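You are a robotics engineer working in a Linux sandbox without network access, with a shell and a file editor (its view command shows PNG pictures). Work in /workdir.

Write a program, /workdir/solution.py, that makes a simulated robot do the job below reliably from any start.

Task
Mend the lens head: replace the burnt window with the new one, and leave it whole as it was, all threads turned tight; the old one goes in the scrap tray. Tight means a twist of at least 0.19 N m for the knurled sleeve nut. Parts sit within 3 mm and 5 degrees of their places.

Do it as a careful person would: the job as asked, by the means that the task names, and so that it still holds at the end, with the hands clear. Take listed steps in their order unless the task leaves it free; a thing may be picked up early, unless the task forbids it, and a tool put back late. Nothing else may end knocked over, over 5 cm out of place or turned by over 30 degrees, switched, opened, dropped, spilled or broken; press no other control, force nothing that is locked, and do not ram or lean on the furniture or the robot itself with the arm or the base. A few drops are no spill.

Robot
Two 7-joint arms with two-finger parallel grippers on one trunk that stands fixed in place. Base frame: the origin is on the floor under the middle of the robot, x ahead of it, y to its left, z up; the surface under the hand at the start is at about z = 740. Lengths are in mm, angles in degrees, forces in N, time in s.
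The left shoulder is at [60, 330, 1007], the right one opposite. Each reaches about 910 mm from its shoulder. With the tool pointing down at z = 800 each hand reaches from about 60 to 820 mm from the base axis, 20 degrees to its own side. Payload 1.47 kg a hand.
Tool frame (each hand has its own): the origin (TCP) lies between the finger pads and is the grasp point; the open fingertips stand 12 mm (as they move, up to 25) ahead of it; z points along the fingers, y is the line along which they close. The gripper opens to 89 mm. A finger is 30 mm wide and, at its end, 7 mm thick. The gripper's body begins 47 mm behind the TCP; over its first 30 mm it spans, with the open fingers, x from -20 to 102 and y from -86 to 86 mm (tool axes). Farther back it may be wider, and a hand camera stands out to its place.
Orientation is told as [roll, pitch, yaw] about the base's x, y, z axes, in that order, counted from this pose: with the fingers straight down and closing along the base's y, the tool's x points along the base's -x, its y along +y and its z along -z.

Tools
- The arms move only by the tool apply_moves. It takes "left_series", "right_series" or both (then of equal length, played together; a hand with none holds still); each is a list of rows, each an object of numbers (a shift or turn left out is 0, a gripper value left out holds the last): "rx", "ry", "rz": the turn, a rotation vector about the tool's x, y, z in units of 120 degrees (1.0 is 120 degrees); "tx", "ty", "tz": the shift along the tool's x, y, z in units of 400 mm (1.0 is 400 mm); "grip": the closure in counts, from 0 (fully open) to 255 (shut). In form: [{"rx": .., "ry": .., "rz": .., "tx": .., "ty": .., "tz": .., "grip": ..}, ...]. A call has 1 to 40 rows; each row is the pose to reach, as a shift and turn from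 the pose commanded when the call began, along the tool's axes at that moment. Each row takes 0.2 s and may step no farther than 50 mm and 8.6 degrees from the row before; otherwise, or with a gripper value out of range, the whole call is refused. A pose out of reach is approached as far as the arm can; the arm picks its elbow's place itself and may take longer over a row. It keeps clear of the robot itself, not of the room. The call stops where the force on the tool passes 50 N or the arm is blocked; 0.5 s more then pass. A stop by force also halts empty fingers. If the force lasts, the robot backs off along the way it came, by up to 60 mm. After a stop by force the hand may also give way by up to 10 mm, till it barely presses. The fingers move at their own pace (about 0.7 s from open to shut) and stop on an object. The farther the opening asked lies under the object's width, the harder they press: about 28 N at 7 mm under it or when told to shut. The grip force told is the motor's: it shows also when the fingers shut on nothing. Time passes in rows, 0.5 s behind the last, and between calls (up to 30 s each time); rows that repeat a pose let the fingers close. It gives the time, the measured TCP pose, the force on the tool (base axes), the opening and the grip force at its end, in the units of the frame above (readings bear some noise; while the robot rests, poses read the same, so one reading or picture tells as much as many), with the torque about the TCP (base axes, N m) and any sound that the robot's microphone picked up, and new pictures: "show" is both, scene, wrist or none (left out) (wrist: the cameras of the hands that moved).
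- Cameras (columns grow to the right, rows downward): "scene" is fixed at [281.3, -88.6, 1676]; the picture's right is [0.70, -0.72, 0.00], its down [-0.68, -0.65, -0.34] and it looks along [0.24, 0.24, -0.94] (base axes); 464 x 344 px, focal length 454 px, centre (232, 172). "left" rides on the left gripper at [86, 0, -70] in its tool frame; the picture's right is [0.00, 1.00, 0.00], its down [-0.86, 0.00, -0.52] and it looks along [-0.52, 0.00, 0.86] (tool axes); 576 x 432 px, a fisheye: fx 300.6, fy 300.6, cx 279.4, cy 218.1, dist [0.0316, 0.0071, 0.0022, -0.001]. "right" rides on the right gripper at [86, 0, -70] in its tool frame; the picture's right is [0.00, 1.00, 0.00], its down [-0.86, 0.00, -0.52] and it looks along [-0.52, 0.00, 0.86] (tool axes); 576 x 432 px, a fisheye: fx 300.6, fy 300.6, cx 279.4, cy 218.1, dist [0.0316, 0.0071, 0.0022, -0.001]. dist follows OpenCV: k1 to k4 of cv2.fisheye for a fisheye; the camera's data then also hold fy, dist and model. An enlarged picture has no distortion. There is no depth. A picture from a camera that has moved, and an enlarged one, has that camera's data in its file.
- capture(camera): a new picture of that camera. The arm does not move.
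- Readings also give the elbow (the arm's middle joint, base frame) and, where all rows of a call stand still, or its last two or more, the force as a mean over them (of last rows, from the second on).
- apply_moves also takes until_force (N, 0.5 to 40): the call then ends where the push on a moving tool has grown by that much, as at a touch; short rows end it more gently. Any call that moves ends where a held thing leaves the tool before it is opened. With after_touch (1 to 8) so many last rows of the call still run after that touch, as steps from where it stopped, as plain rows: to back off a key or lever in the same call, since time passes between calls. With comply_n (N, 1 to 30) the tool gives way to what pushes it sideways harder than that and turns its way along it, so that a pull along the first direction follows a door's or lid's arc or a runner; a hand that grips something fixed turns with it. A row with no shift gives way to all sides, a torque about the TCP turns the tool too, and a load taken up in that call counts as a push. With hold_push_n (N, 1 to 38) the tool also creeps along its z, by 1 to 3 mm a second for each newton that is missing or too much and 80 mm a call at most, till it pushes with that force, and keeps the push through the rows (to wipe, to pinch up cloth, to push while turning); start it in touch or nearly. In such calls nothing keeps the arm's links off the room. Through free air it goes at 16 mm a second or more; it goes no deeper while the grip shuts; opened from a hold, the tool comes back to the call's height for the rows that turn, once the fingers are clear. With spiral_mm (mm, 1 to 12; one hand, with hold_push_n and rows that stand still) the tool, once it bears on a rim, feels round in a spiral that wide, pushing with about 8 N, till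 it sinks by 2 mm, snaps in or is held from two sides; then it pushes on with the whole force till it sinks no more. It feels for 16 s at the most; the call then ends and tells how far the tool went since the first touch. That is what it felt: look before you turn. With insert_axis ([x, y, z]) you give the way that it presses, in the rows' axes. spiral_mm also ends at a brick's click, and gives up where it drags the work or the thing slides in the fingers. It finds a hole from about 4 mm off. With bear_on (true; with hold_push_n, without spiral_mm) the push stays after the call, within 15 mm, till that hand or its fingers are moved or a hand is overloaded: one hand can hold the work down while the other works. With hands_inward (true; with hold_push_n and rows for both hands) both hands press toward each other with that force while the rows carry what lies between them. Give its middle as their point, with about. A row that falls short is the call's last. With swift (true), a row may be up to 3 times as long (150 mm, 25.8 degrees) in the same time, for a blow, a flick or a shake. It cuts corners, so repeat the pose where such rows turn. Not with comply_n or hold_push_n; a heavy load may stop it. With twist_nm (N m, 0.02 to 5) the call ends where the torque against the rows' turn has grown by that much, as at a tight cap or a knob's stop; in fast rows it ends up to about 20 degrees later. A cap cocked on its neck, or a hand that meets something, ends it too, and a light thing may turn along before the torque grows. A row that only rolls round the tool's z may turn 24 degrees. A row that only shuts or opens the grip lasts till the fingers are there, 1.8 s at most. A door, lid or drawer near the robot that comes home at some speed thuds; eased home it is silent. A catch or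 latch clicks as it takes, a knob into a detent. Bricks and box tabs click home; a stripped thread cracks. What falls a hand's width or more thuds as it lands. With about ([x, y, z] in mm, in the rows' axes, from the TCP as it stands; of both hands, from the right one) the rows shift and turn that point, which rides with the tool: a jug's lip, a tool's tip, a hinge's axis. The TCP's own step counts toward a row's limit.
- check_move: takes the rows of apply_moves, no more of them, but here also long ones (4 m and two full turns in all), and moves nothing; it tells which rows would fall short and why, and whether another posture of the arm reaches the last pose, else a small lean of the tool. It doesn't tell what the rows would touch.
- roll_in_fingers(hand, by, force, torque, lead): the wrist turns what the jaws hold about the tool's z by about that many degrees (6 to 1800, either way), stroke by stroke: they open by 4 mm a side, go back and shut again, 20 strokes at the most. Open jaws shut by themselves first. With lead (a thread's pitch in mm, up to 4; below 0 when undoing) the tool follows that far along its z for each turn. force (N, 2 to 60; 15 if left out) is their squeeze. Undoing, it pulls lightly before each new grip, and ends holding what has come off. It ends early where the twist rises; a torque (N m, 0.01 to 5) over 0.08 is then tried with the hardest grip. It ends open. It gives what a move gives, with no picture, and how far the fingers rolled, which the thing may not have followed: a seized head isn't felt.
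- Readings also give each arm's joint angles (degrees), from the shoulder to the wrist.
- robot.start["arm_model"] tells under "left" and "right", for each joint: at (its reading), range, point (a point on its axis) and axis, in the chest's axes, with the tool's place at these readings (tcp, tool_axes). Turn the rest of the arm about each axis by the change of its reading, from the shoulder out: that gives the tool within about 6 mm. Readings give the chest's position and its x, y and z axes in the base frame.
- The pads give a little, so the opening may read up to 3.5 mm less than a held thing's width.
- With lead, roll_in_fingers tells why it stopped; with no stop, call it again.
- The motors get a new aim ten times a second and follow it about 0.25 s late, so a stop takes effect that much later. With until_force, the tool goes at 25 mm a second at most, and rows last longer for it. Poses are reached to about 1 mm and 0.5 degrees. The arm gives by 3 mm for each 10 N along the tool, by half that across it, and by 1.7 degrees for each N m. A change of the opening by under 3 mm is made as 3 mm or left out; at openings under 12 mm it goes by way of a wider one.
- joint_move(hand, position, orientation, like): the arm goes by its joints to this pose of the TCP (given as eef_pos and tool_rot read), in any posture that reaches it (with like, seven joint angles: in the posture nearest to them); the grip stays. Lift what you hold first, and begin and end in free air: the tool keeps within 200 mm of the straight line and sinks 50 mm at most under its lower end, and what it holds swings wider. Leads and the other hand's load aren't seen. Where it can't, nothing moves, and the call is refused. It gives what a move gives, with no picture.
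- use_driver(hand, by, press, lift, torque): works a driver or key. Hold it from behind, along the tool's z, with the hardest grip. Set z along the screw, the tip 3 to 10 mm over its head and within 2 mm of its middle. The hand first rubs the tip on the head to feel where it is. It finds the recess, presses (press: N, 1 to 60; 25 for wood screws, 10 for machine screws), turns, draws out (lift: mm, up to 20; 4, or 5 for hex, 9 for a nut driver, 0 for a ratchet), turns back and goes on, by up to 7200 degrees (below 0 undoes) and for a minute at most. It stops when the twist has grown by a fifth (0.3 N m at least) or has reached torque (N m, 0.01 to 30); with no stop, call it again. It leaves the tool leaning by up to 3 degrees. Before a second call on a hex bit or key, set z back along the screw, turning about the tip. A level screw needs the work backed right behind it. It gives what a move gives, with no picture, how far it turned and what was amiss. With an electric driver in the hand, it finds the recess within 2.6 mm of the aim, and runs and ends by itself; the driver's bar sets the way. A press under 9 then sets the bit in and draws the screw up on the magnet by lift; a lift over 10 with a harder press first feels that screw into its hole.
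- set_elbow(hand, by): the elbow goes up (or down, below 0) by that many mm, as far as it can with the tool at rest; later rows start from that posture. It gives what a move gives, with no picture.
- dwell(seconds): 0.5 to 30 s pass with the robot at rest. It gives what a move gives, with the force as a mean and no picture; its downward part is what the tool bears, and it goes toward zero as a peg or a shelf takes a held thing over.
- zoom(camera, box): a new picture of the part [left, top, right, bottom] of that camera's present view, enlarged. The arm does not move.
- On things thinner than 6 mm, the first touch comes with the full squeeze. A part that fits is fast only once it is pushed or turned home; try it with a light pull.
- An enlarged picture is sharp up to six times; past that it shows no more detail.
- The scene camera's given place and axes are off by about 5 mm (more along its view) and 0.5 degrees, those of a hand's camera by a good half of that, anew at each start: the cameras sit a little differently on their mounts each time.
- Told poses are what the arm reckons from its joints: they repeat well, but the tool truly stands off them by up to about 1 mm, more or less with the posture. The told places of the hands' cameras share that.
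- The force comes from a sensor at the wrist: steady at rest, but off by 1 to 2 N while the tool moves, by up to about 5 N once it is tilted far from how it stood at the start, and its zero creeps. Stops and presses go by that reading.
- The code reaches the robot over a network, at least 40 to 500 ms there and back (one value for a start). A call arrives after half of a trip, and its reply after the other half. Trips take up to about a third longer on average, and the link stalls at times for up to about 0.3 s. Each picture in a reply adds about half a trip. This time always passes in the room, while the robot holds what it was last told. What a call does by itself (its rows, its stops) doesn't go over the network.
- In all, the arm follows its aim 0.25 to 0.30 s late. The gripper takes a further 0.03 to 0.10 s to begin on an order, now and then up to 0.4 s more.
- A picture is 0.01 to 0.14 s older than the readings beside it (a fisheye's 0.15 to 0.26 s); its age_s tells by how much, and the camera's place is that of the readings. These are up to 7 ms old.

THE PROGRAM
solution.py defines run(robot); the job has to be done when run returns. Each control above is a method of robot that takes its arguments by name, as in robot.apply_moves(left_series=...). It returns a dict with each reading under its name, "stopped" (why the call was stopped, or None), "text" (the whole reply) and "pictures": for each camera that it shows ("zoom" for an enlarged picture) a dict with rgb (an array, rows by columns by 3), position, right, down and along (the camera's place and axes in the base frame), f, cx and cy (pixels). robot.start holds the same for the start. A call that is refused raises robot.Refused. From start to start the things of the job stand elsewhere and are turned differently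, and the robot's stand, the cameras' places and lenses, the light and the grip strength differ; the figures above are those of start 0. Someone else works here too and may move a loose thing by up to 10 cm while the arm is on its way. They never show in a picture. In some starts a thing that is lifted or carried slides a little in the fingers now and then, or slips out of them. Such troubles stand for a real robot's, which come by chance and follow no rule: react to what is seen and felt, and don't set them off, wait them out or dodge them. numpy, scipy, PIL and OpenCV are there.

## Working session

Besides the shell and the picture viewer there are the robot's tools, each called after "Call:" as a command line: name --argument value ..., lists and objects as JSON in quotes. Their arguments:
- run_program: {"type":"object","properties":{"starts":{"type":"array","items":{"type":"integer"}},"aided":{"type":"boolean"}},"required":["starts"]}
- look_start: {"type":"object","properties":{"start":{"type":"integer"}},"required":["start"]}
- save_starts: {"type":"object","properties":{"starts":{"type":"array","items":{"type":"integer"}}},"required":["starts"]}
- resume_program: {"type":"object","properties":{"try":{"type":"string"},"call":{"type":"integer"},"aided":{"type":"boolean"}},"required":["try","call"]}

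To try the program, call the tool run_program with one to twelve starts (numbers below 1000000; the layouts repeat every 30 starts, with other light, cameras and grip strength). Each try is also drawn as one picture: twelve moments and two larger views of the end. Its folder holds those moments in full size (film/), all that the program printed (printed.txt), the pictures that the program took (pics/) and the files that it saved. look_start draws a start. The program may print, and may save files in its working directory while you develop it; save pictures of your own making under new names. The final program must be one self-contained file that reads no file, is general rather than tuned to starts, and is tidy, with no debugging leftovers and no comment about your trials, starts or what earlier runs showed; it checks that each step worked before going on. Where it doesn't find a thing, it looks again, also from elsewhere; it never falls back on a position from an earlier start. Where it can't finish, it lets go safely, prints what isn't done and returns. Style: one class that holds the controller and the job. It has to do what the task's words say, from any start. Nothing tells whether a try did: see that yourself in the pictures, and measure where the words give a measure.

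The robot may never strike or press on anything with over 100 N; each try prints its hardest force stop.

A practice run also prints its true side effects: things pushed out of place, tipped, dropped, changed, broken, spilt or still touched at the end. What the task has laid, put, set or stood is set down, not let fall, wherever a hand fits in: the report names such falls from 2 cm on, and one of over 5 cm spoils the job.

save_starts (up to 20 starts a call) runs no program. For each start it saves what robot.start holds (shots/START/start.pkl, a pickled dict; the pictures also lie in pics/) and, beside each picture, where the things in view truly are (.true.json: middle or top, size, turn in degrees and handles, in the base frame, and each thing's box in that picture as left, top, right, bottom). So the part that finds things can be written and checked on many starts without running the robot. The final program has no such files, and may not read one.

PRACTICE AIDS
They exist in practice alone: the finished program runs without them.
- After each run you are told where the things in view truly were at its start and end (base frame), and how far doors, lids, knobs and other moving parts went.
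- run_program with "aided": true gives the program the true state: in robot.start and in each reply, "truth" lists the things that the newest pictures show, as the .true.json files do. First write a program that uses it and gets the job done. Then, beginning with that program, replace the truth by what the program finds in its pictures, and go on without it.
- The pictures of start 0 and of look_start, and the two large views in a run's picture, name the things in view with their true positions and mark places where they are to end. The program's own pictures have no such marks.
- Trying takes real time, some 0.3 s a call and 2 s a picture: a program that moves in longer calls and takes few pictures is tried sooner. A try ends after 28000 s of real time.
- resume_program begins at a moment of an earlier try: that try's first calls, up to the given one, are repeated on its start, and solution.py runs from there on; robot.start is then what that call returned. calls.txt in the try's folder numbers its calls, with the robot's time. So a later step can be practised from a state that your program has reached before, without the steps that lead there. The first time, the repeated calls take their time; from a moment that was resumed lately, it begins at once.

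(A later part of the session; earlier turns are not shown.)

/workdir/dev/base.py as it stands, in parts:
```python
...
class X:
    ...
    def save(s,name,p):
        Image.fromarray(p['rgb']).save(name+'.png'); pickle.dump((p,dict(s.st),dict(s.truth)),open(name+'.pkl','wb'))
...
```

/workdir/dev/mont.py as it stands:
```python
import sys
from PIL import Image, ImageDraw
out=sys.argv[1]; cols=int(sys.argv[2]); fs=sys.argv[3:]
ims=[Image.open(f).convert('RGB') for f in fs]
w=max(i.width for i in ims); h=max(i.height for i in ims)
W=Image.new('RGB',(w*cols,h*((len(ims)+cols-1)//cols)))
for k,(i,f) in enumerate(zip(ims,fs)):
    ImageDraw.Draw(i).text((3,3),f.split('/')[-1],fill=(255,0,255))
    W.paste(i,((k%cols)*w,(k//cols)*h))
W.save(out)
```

```bash
cd /workdir; ls; ls dev runs shots; cat dev/base.py; cat dev/aided.py
```

```text
dev
pics
runs
shots
solution.py
start0
dev:
aided.py
base.py
mont.py

runs:
002_start1
003_start9
004_start1
005_start1
006_start1
007_start1
008_start1
009_start2
009_start3
009_start6
010_start0
010_start1
010_start30
010_start31
010_start32
010_start33
010_start34
010_start4
010_start5
010_start7
010_start8
010_start9

shots:
0
1
2
3
4
5
6
7
8
9
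import numpy as np, cv2, pickle
from PIL import Image
from scipy.spatial.transform import Rotation as Rot
np.set_printoptions(precision=2, suppress=True, linewidth=200)
R0=np.diag([-1.,1,-1])
def rpy(a): return Rot.from_euler('xyz',a,degrees=True).as_matrix()@R0
class X:
    def __init__(s,robot):
        s.robot=robot; s.st={}; s.truth={}; s.up(robot.start); s.n=0
    def up(s,r):
        for k,v in r.items():
            if k not in('pictures','truth'): s.st[k]=v
        for t in r.get('truth',[]) or []:
            if 'centre' in t: s.truth[t['name']]=t
        return r
    def pose(s,h): return np.array(s.st[h+'_eef_pos'],float), rpy(s.st[h+'_tool_rot'])
    def rows(s,h,p,ori=None,step=40,astep=8,grip=None):
        p0,R=s.pose(h)
        R1=R if ori is None else rpy(ori)
        d=R.T@(np.array(p,float)-p0); rv=Rot.from_matrix(R.T@R1).as_rotvec(degrees=True)
        n=max(1,int(np.ceil(np.linalg.norm(d)/step)),int(np.ceil(np.linalg.norm(rv)/astep)))
        rows=[]
        for i in range(1,n+1):
            a=d*i/n/400; b=rv*i/n/120
            row=dict(tx=a[0],ty=a[1],tz=a[2],rx=b[0],ry=b[1],rz=b[2])
            row={k:float(v) for k,v in row.items()}
            if grip is not None: row['grip']=grip
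            rows.append(row)
        return rows
    def go(s,h,p,ori=None,step=40,grip=None,hold=0,**kw):
        rows=s.rows(h,p,ori,step,grip=grip); rows+= [rows[-1]]*hold
        r=s.up(s.robot.apply_moves(**{h+'_series':rows},**kw)); s.say(h,r,'go %s'%np.array(p)); return r
    def grip(s,h,g):
        r=s.up(s.robot.apply_moves(**{h+'_series':[dict(grip=g)]})); s.say(h,r,'grip %s'%g); return r
    def say(s,h,r,tag=''):
        st=s.st
        print(tag,'->',h,st[h+'_eef_pos'],st[h+'_tool_rot'],'F',st[h+'_ft_force'],'T',st[h+'_ft_torque'],'gap',st[h+'_finger_gap'],st[h+'_finger_force'],'t',st['time_s'],'stop',r.get('stopped'))
        ex=[l for l in r['text'].split('\n') if not l.startswith(('time_s','left_','right_','chest')) and 'joints allow' not in l]
        if ex: print('     ',ex)
    def save(s,name,p):
        Image.fromarray(p['rgb']).save(name+'.png'); pickle.dump((p,dict(s.st),dict(s.truth)),open(name+'.pkl','wb'))
    def cap(s,cam,name):
        r=s.up(s.robot.capture(camera=cam)); p=r['pictures'][cam]; s.save(name,p); s.last=p; return p
    def zoom(s,cam,box,name):
        r=s.up(s.robot.zoom(camera=cam,box=[int(b) for b in box])); p=r['pictures']['zoom']; s.save(name,p); return p
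    def zoom_at(s,cam,pic,P,w,name):
        u,v=project(pic,P)
        return s.zoom(cam,[u-w/2,v-w*3/8,u+w/2,v+w*3/8],name)
    def tr(s,*names):
        for n,t in s.truth.items():
            if not names or any(a in n for a in names): print('   TRUTH',{k:v for k,v in t.items() if k!='box'})
def project(pic,P):
    d=np.asarray(P,float)-pic['position']
    x,y,z=d@pic['right'],d@pic['down'],d@pic['along']
    if pic.get('model')=='fisheye':
        r=np.hypot(x,y); th=np.arctan2(r,z); k=pic['dist']
        td=th*(1+k[0]*th**2+k[1]*th**4+k[2]*th**6+k[3]*th**8); sc=td/np.maximum(r,1e-9)
        return np.stack([pic['cx']+pic['f']*x*sc,pic['cy']+pic['fy']*y*sc],-1)
    return np.stack([pic['cx']+pic['f']*x/z,pic['cy']+pic.get('fy',pic['f'])*y/z],-1)
def spin(x,h,deg,dz=0,per=24,grip=None,about=None,hold=0,**kw):
    n=max(1,int(np.ceil(abs(deg)/per)))
    rows=[dict(rz=deg*i/n/120,tz=dz*i/n/400) for i in range(1,n+1)]
    rows+=[rows[-1]]*hold
    if about is not None: kw['about']=about
    r=x.up(x.robot.apply_moves(**{h+'_series':rows},**kw)); x.say(h,r,'spin %s'%deg); return r
def short(x,*names):
    print('      ',' | '.join('%s %s yaw %s tilt %s z %s'%(n[-8:],t['centre'][:2],t.get('yaw'),t.get('tilt'),t.get('foot_top_z')) for n,t in x.truth.items() if any(a in n for a in names) and 'leaflet' not in n),'J7',x.st['right_joint angles'][6],x.st['left_joint angles'][6])
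class A(X):
    def __init__(s,robot):
        s.prev={}; s.quiet=False
        super().__init__(robot); s.k=0
    def say(s,h,r,tag=''):
        st=s.st; ch=[]
        for n,t in s.truth.items():
            if any(a in n for a in('shirt','leaflet')): continue
            v=(tuple(t['centre']),t.get('tilt'))
            if n in s.prev and (np.abs(np.subtract(v[0],s.prev[n][0])).max()>1.5 or abs((v[1] or 0)-(s.prev[n][1] or 0))>1.5):
                ch.append('%s %s t%s'%(n.replace('knurled sleeve ','').replace('copper ',''),[int(a) for a in v[0]],v[1])); s.prev[n]=v
            s.prev.setdefault(n,v)
        ex=[l[:60] for l in r['text'].split('\n') if not l.startswith(('time_s','left_','right_','chest')) and 'joints allow' not in l]
        print('%5.1f'%st['time_s'],tag,h[0],st[h+'_eef_pos'],st[h+'_tool_rot'],'F',st[h+'_ft_force'],'Tz',st[h+'_ft_torque'][2],'g',st[h+'_finger_gap'],st[h+'_finger_force'],'J7',st[h+'_joint angles'][6],ex or '','; '.join(ch))
    def P(s,n): return np.array(s.truth[n]['centre'],float)
    def at(s,h,P,z,yaw=0,**kw):
        rows=s.rows(h,[P[0],P[1],z],[0,0,yaw],kw.pop('step',45),grip=kw.pop('grip',None)); rows+=[rows[-1]]*kw.pop('hold',0)
        r=s.up(s.robot.apply_moves(**{h+'_series':rows},**kw)); s.say(h,r,'at'); return r
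    def snap(s,h,name,P,z,w=170):
        s.k+=1; name='%02d_%s_%s'%(s.k,name,h)
        p=s.cap(h,name); s.zoom_at(h,p,[P[0],P[1],z],w,name+'_z')
    def series(s,h,rows,tag,**kw):
        r=s.up(s.robot.apply_moves(**{h+'_series':rows},**kw)); s.say(h,r,tag); return r
def cnt(gap): return int(np.clip((88.8-gap)/0.348,0,255))
def run(robot):
    x=A(robot); R,L='right','left'
    NUT,NOZ,RING,NEW,OLD,HEAD,TRAY='knurled sleeve nut','copper nozzle','air ring','new window','burnt window','lens head','scrap tray'
    H=x.P(HEAD)
    x.at(L,[350,330],1050,30)
    x.at(R,H-[20,0,0],1010,grip=cnt(72)); x.cap(R,'survey')
    H=x.P(HEAD); x.at(R,H,925,hold=1); x.snap(R,'head',H,860,190)
    H=x.P(HEAD); x.at(R,H,925,hold=1)
    spin(x,R,150); x.snap(R,'head',H,860,190)
    spin(x,R,150); x.snap(R,'head',H,860,190)
    H=x.P(HEAD); x.at(R,H,859,-300,step=25,hold=1)
    for k in range(5):
        rows=[]; base=0
        if k:
            rows=[dict(grip=cnt(64))]+[dict(rz=300*i/13/120) for i in range(1,14)]; base=300
        rows+=[dict(rz=base/120,grip=255)]+[dict(rz=(base-300*i/13)/120,tz=-1.25*i/13/400) for i in range(1,14)]
        x.series(R,rows,'undo')
    p,_=x.pose(R); x.at(R,p,p[2]+8,step=3,until_force=8); x.at(R,p,935,step=20)
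    x.snap(R,'nut_held',p,925,220)
    A_=H+[-105,-60,0]; B_=H+[-105,70,0]
    x.at(R,A_,935); x.at(R,A_,805); x.at(R,A_,780,step=4,until_force=4); x.grip(R,cnt(72)); x.at(R,A_,925,grip=cnt(60))
    H=x.P(HEAD); x.at(R,H,915,hold=1); x.snap(R,'stack',H,855)
    x.at(R,H,865,step=20,hold=1); x.grip(R,255); x.at(R,H,895,step=10); x.snap(R,'pair_held',H,890,200)
    x.at(R,B_,895); x.at(R,B_,788); x.at(R,B_,765,step=4,until_force=4); x.grip(R,cnt(60)); x.at(R,B_,920)
    W=x.P(NEW); x.at(R,W,900,-30)
    H=x.P(HEAD); x.at(L,H,930,0,grip=cnt(60)); x.at(L,H,890,hold=1); x.snap(L,'burnt',H,835)
    x.at(L,H,853,step=20,hold=1); x.grip(L,255); x.at(L,H,885,step=10); x.snap(L,'burnt_held',H,865)
    T=x.P(TRAY); x.at(L,T,885,30); x.snap(L,'tray',T,770,260); T=x.P(TRAY); x.at(L,T,795,0); x.at(L,T,770,step=4,until_force=4); x.grip(L,cnt(52)); x.at(L,T,860)
    x.snap(L,'trayed',T,765); x.at(L,[350,330],1050,30)
    for name,zc,zs,gap in((NEW,765,825,60),(RING,775,838,60)):
        yaw=-30 if name==NEW else 0
        W=x.P(name); x.at(R,W,900,yaw,grip=cnt(gap)); W=x.P(name); x.at(R,W,830,yaw,hold=1); x.snap(R,name[:3],W,zc)
        W=x.P(name); x.at(R,W,815,yaw,hold=1); x.at(R,W,779.5,yaw,step=20,hold=1); x.grip(R,255); x.at(R,W,zs+27.5+20,yaw)
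        H=x.P(HEAD); x.at(R,H,zs+27.5+20,0,hold=1); x.snap(R,name[:3]+'_held',H,zs+35,200)
        if x.st['right_finger_gap']<30: print('LOST'); x.tr(); x.cap('scene','lost'); return
        off=x.P(name)-x.pose(R)[0]; print('off',off)
        x.at(R,H-off,zs+27.5+10,0,hold=1); x.at(R,H-off,zs+20,step=2,until_force=4)
        x.grip(R,cnt(gap)); x.at(R,H,zs+27.5+45); x.snap(R,name[:3]+'_on',H,zs+12); x.at(R,H,925)
    N=x.P(NUT); x.at(R,N,925,grip=cnt(72)); N=x.P(NUT); x.at(R,N,860,hold=1); x.snap(R,'nut',N,790,200)
    N=x.P(NUT); x.at(R,N,840,hold=1); x.at(R,N,796,step=20,hold=1); x.grip(R,255); x.at(R,N,940)
    H=x.P(HEAD); x.at(R,H,940,hold=1); x.snap(R,'nut_held',H,930,220)
    if x.st['right_finger_gap']<30: print('LOST'); x.tr(); x.cap('scene','lost'); return
    off=x.P(NUT)-x.pose(R)[0]; print('off',off)
    x.at(R,H-off,912,hold=1); x.at(R,H-off,855,step=4,until_force=4); x.tr('nut')
    for k in range(7):
        if k:
            x.series(R,[dict(grip=cnt(64))]+[dict(rz=-300*i/13/120) for i in range(1,14)]+[dict(rz=-300/120,grip=255)],'back')
        r=x.series(R,[dict(rz=300*i/13/120,tz=(0.8*(k==0)+1.25*i/13)/400) for i in range(1,14)],'screw',twist_nm=0.15); x.tr('nut')
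        if r['stopped']: break
    for i in range(8):
        if x.st['right_ft_torque'][2]>0.33: break
        spin(x,R,4)
    x.tr('nut'); x.grip(R,cnt(72)); p,_=x.pose(R); spin(x,R,0,dz=-30,per=1); spin(x,R,0,dz=-40); x.snap(R,'done',H,860,190); x.tr('nut','nozzle','ring','window')
```

```bash
cd /workdir; ls runs/010_start1 runs/008_start1; python dev/mont.py /tmp/m1.png 4 runs/010_start1/*_z.png
```

```text
runs/008_start1:
bare.pkl
bare.png
bare_z.pkl
bare_z.png
burnt.pkl
burnt.png
burnt_board.pkl
burnt_board.png
burnt_board_z.pkl
burnt_board_z.png
burnt_held.pkl
burnt_held.png
burnt_held_z.pkl
burnt_held_z.png
burnt_z.pkl
burnt_z.png
calls.txt
film
film.png
nut_board.pkl
nut_board.png
nut_board_z.pkl
nut_board_z.png
nut_held.pkl
nut_held.png
nut_held_z.pkl
nut_held_z.png
pair_board.pkl
pair_board.png
pair_board_z.pkl
pair_board_z.png
pair_held.pkl
pair_held.png
pair_held_z.pkl
pair_held_z.png
pics
printed.txt
solution.py
stack3.pkl
stack3.png
stack3_z.pkl
stack3_z.png

runs/010_start1:
01_head_right.pkl
01_head_right.png
01_head_right_z.pkl
01_head_right_z.png
02_head_right.pkl
02_head_right.png
02_head_right_z.pkl
02_head_right_z.png
03_head_right.pkl
03_head_right.png
03_head_right_z.pkl
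03_head_right_z.png
04_nut_held_right.pkl
04_nut_held_right.png
04_nut_held_right_z.pkl
04_nut_held_right_z.png
05_stack_right.pkl
05_stack_right.png
05_stack_right_z.pkl
05_stack_right_z.png
06_pair_held_right.pkl
06_pair_held_right.png
06_pair_held_right_z.pkl
06_pair_held_right_z.png
07_burnt_left.pkl
07_burnt_left.png
07_burnt_left_z.pkl
07_burnt_left_z.png
08_burnt_held_left.pkl
08_burnt_held_left.png
08_burnt_held_left_z.pkl
08_burnt_held_left_z.png
09_tray_left.pkl
09_tray_left.png
09_tray_left_z.pkl
09_tray_left_z.png
10_trayed_left.pkl
10_trayed_left.png
10_trayed_left_z.pkl
10_trayed_left_z.png
11_new_right.pkl
11_new_right.png
11_new_right_z.pkl
11_new_right_z.png
12_new_held_right.pkl
12_new_held_right.png
12_new_held_right_z.pkl
12_new_held_right_z.png
13_new_on_right.pkl
13_new_on_right.png
13_new_on_right_z.pkl
13_new_on_right_z.png
14_air_right.pkl
14_air_right.png
14_air_right_z.pkl
14_air_right_z.png
15_air_held_right.pkl
15_air_held_right.png
15_air_held_right_z.pkl
15_air_held_right_z.png
16_air_on_right.pkl
16_air_on_right.png
16_air_on_right_z.pkl
16_air_on_right_z.png
17_nut_right.pkl
17_nut_right.png
17_nut_right_z.pkl
17_nut_right_z.png
18_nut_held_right.pkl
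18_nut_held_right.png
18_nut_held_right_z.pkl
18_nut_held_right_z.png
19_done_right.pkl
19_done_right.png
19_done_right_z.pkl
19_done_right_z.png
calls.txt
film
film.png
pics
printed.txt
solution.py
survey.pkl
survey.png
```

View /tmp/m1.png

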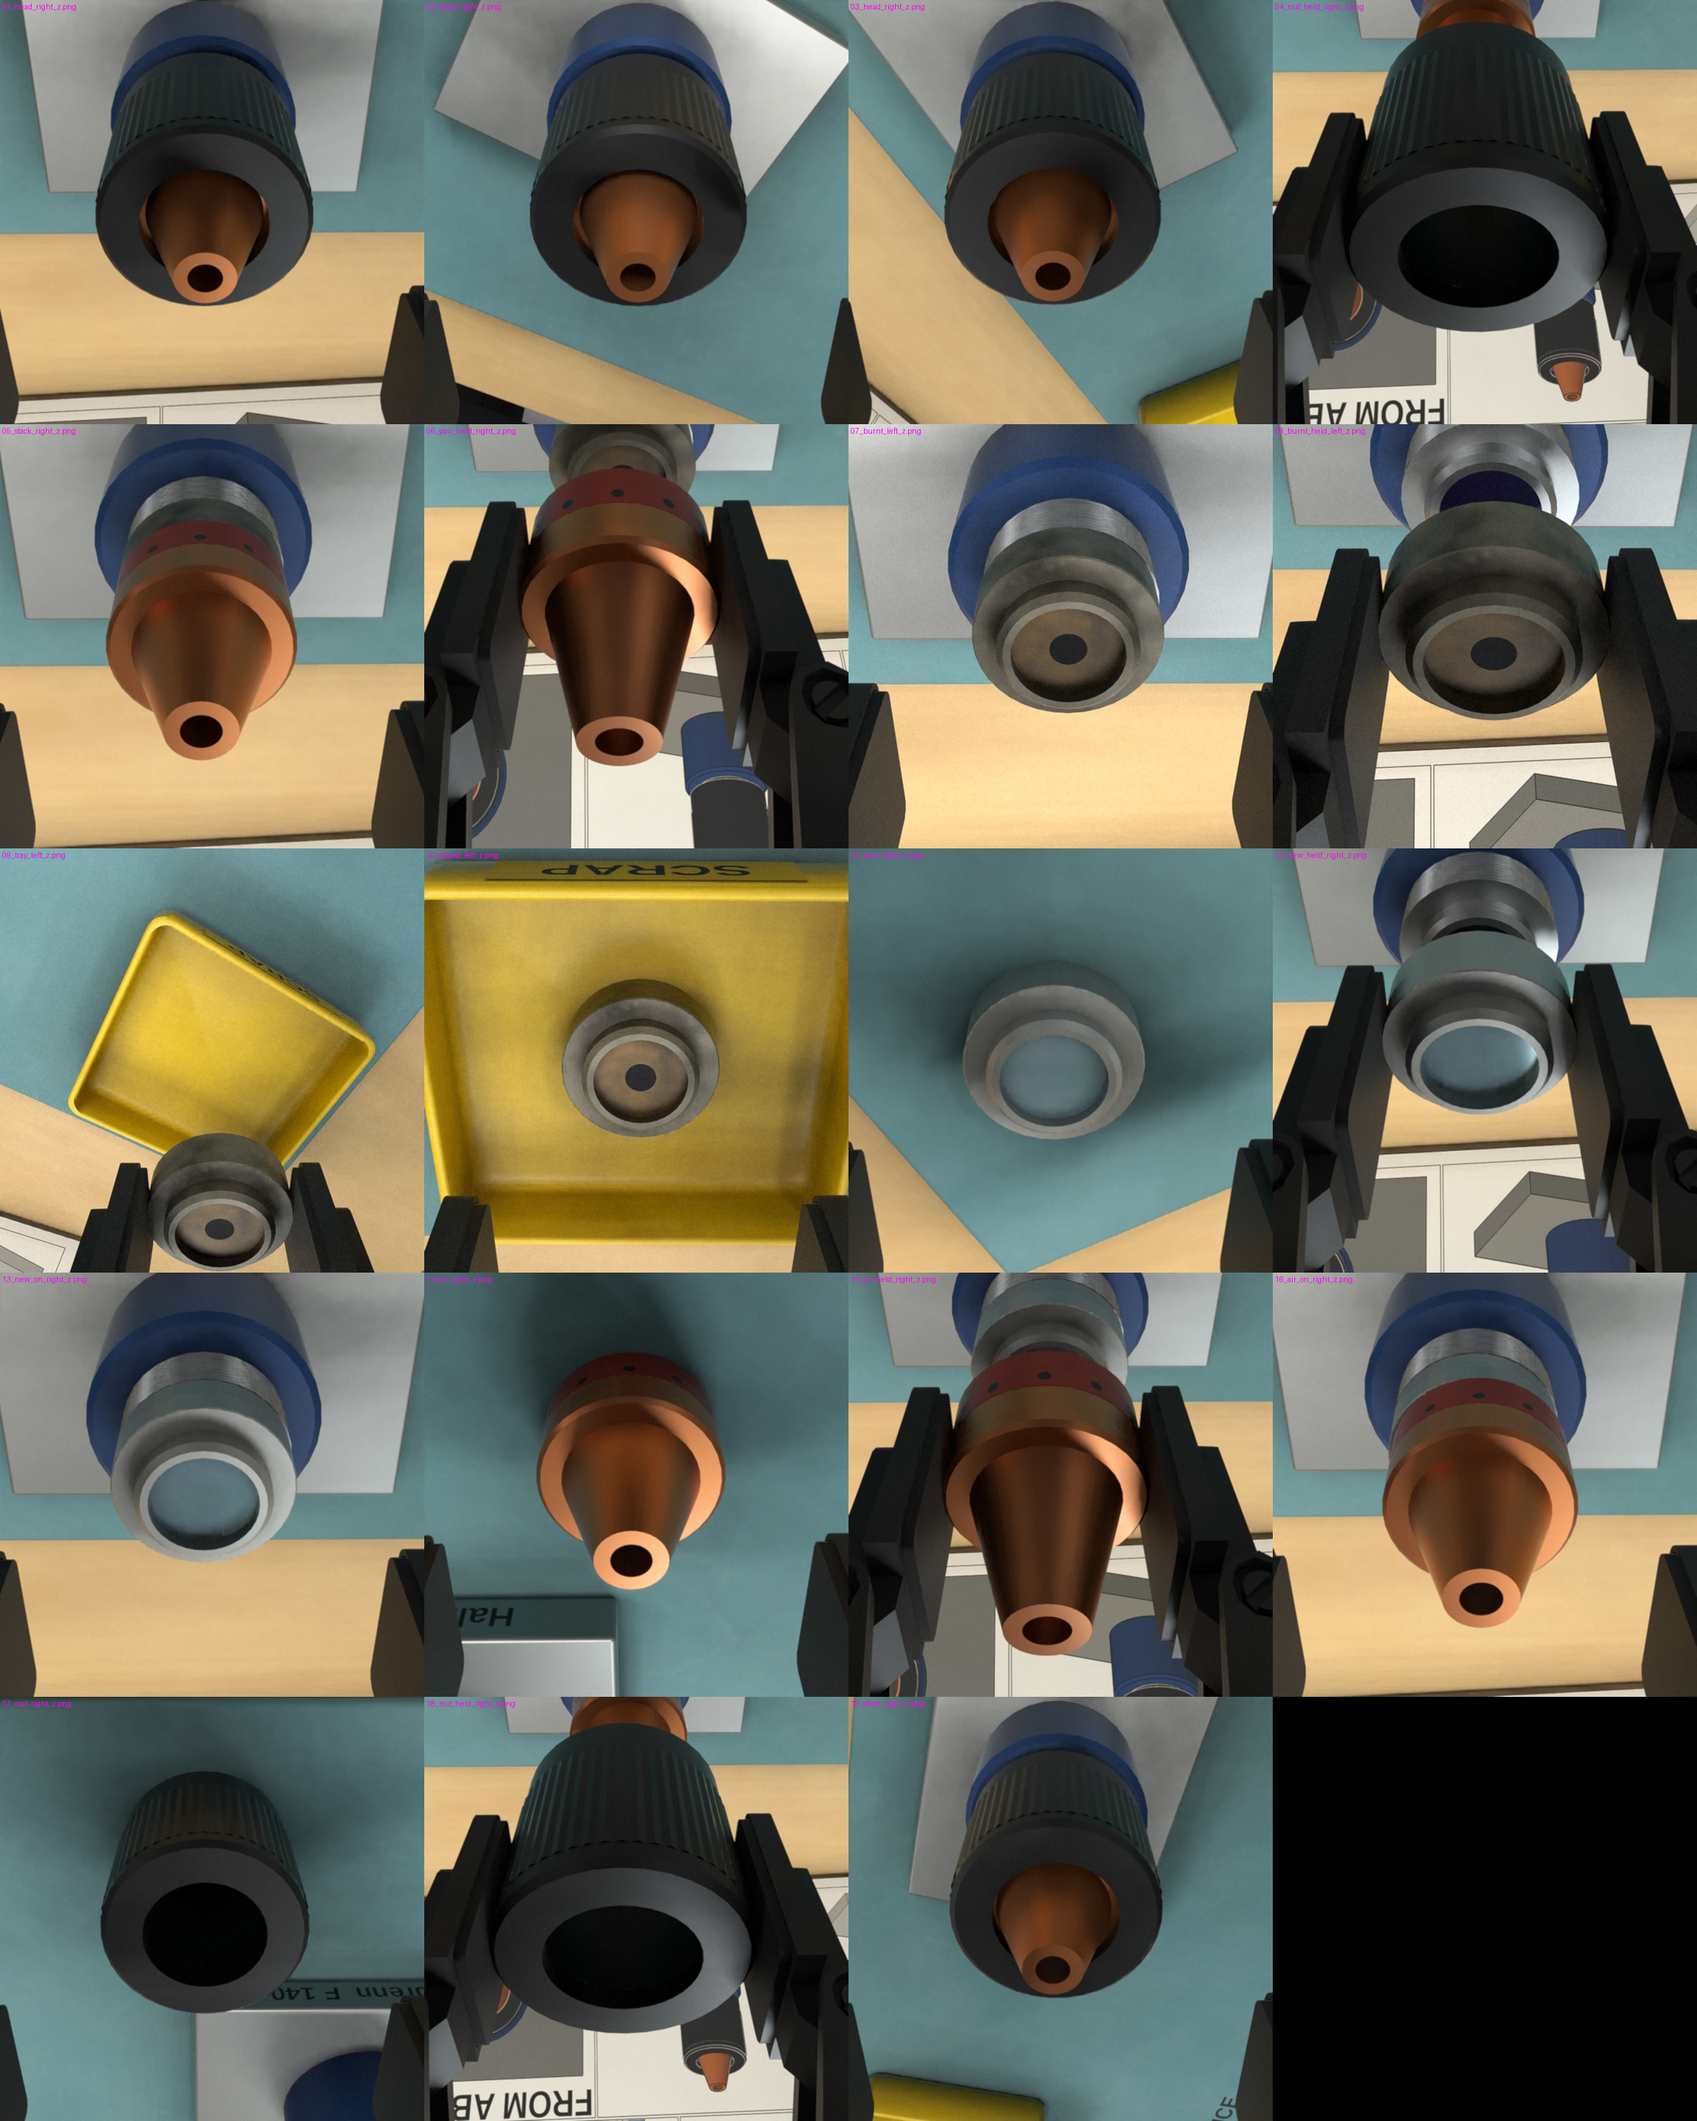

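```bash
cd /workdir; python dev/mont.py /tmp/m2.png 4 runs/0{09,10}_start{?,3?}/survey.png 2>&1 | tail -1; ls runs/0{09,10}_start*/survey.png | wc -l; python dev/mont.py /tmp/m2.png 4 $(ls runs/0{09,10}_start*/survey.png); python - <<'E'
import pickle
p,st,tr=pickle.load(open('/workdir/runs/010_start1/01_head_right_z.pkl','rb'))
print({k:v for k,v in p.items() if k!='rgb'})
for k,v in tr.items(): print(v)
E
```

```text
FileNotFoundError: [Errno 2] No such file or directory: 'runs/009_start3?/survey.png'
15
{'position': array([380.2,  27.4, 994.4]), 'right': array([-0.0032,  1.    ,  0.0025]), 'down': array([0.8559, 0.0015, 0.5172]), 'along': array([ 0.5172,  0.0038, -0.8559]), 'f': 864.1, 'cx': 276.2, 'cy': 261.3, 'age_s': 0.171}
{'name': 'new window', 'centre': [482.0, -236.0, 761.0], 'size': [41.0, 41.0, 19.0], 'yaw': 150.0, 'tilt': 0, 'foot_top_z': [752.0, 771.0]}
{'name': 'copper nozzle', 'centre': [467.0, 30.0, 868.0], 'size': [41.0, 41.0, 36.0], 'yaw': -90.0, 'tilt': 0, 'foot_top_z': [850.0, 886.0]}
{'name': 'knurled sleeve nut', 'centre': [467.0, 30.0, 840.0], 'size': [54.0, 54.0, 51.0], 'yaw': -90.0, 'tilt': 0, 'foot_top_z': [815.0, 866.0]}
{'name': 'scrap tray', 'centre': [477.0, 275.0, 766.0], 'size': [110.0, 100.0, 28.0], 'yaw': -90.0, 'tilt': 0, 'foot_top_z': [752.0, 780.0]}
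{'name': 'lens head', 'centre': [467.0, 30.0, 791.0], 'size': [130.0, 100.0, 79.0], 'yaw': -90.0, 'tilt': 0, 'foot_top_z': [752.0, 831.0]}
{'name': 'teal kit board', 'centre': [432.0, 30.0, 746.0], 'size': [640.0, 235.0, 12.0], 'yaw': -90.0, 'tilt': 0, 'foot_top_z': [740.0, 752.0]}
{'name': 'lens head leaflet', 'centre': [756.0, 63.0, 873.0], 'size': [420.0, 193.0, 265.0], 'yaw': -86.0, 'tilt': 0, 'foot_top_z': [740.0, 1005.0]}
```

View /tmp/m2.png

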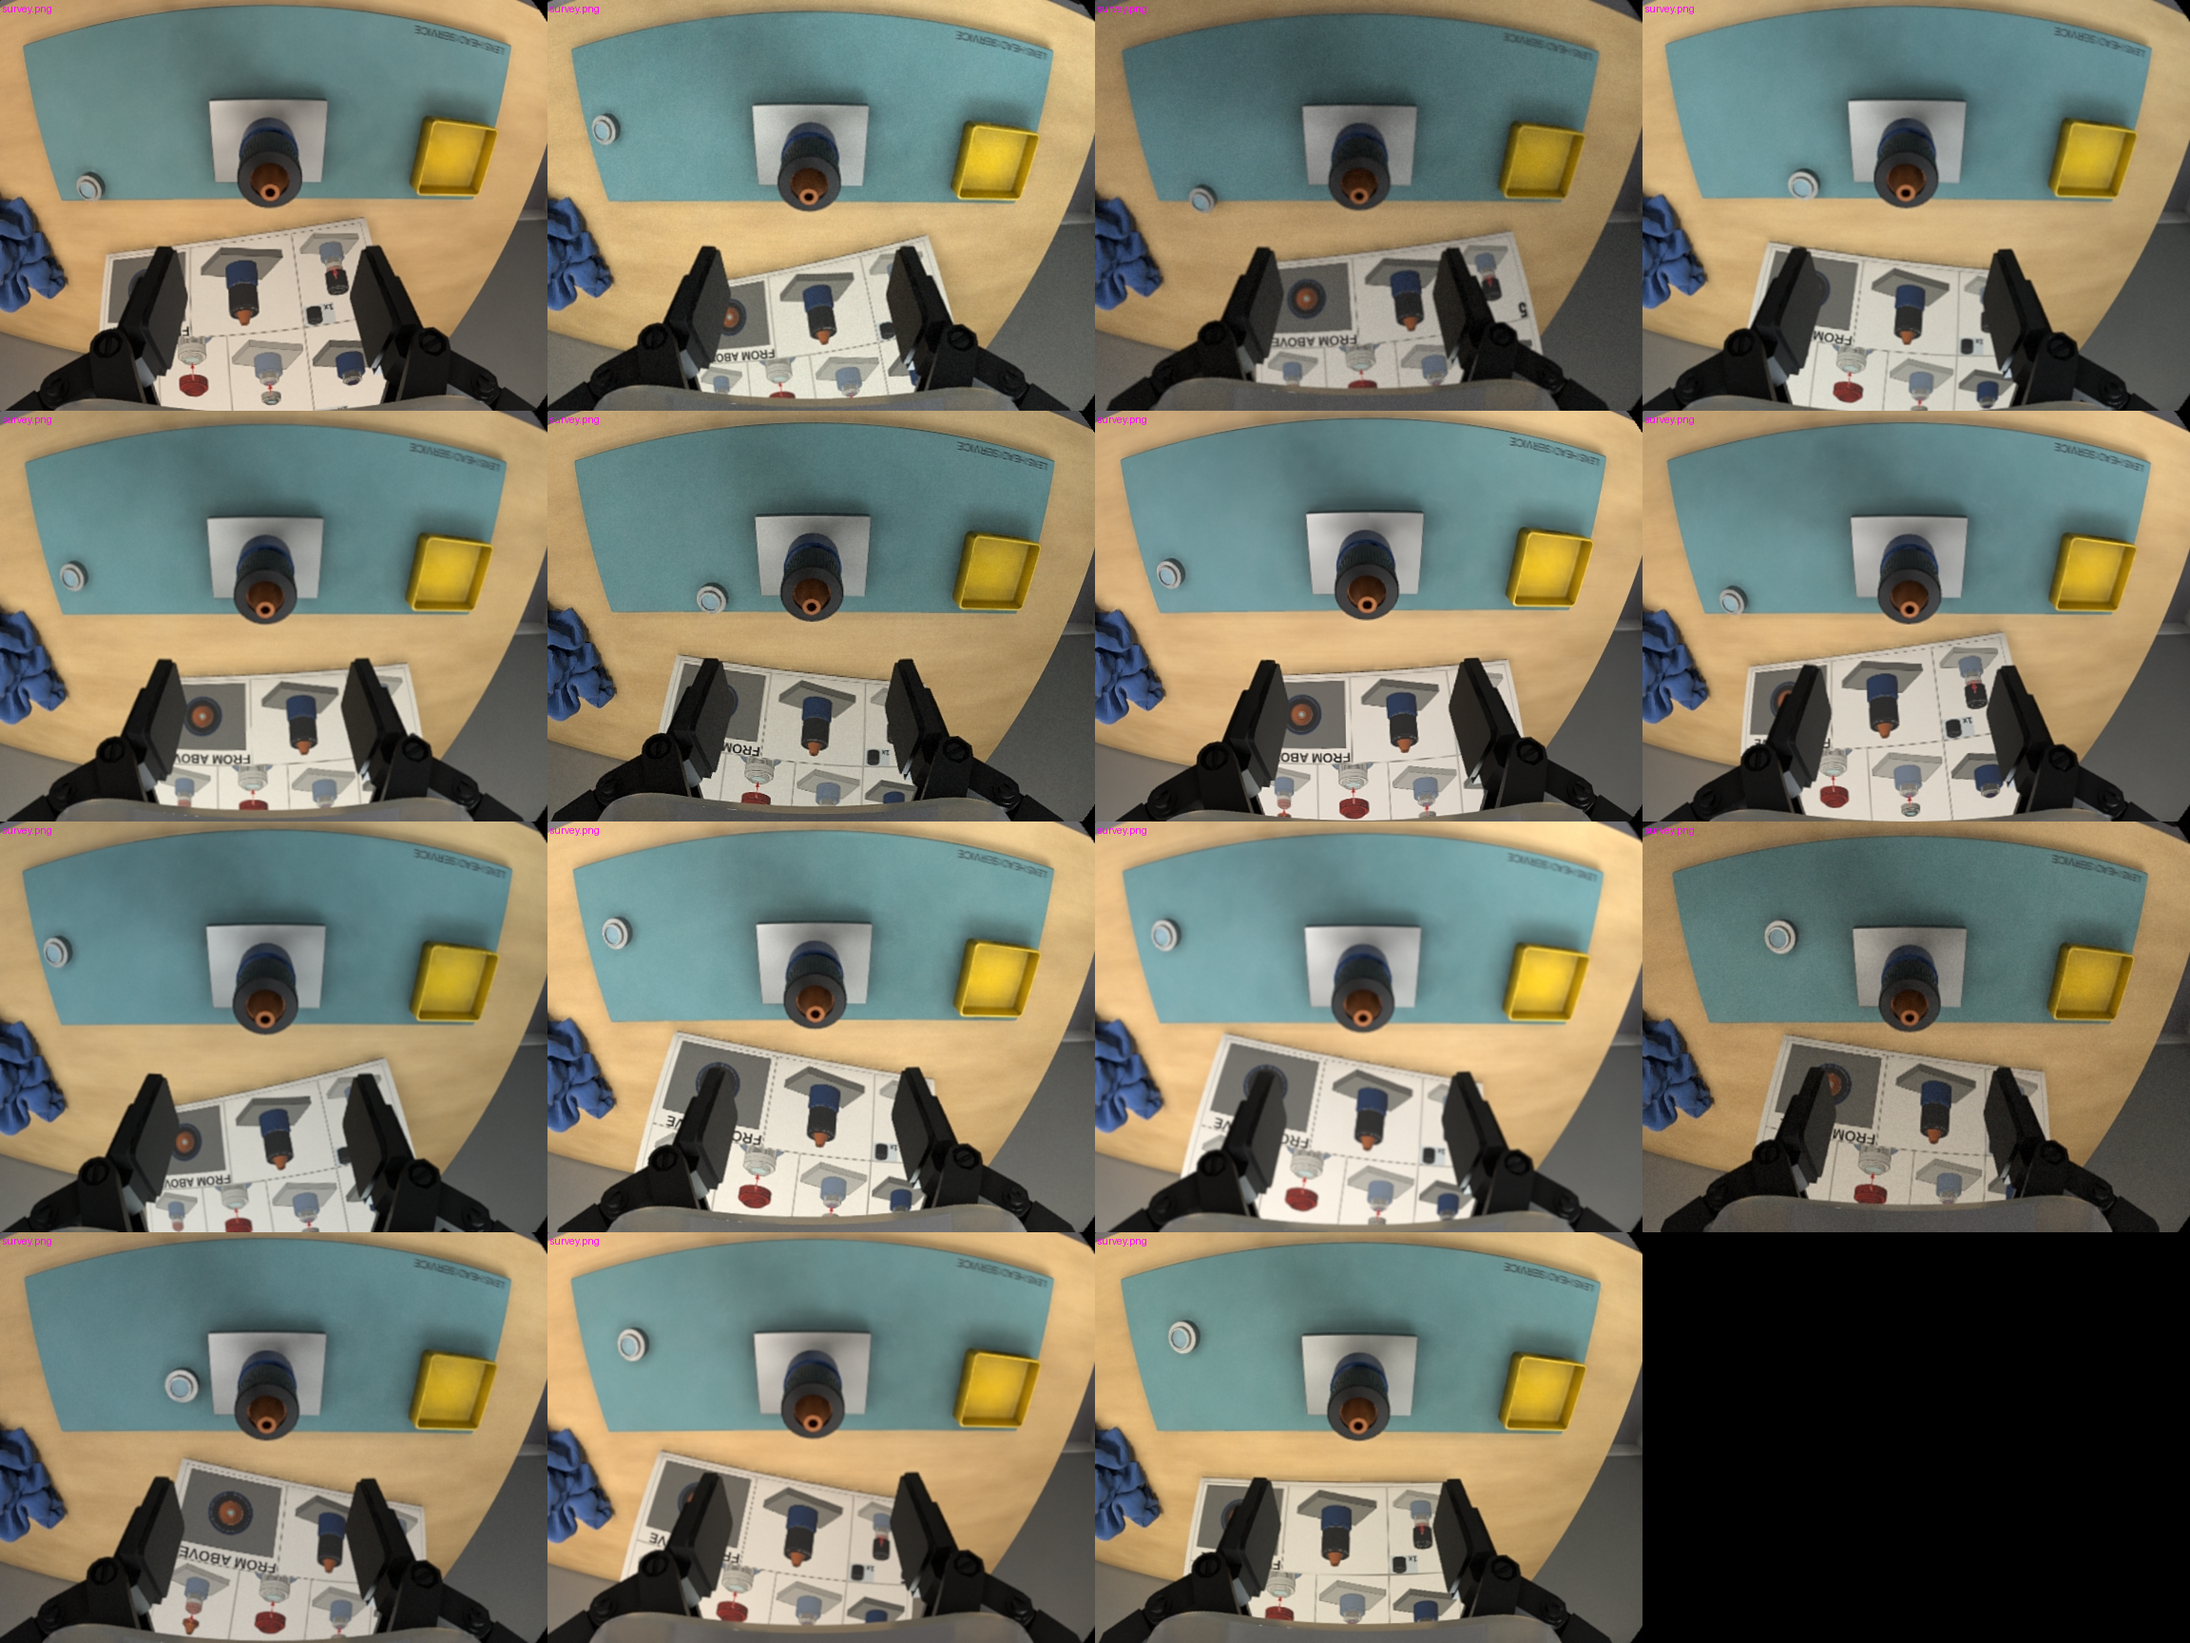

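```bash
cd /workdir; cat dev/mont.py; python - <<'E'
from PIL import Image
import numpy as np
fs=['runs/010_start1/13_new_on_right_z.png','runs/008_start1/bare_z.png','runs/010_start1/15_air_held_right_z.png','runs/010_start1/02_head_right_z.png']
ims=[np.array(Image.open(f).resize((1000,1000),Image.BICUBIC)).astype(float) for f in fs]
ims=[(255*(i/255)**0.6).astype(np.uint8) for i in ims]
Image.fromarray(np.vstack([np.hstack(ims[:2]),np.hstack(ims[2:])])).save('/tmp/m3.png')
E
```

```text
import sys
from PIL import Image, ImageDraw
out=sys.argv[1]; cols=int(sys.argv[2]); fs=sys.argv[3:]
ims=[Image.open(f).convert('RGB') for f in fs]
w=max(i.width for i in ims); h=max(i.height for i in ims)
W=Image.new('RGB',(w*cols,h*((len(ims)+cols-1)//cols)))
for k,(i,f) in enumerate(zip(ims,fs)):
    ImageDraw.Draw(i).text((3,3),f.split('/')[-1],fill=(255,0,255))
    W.paste(i,((k%cols)*w,(k//cols)*h))
W.save(out)
```

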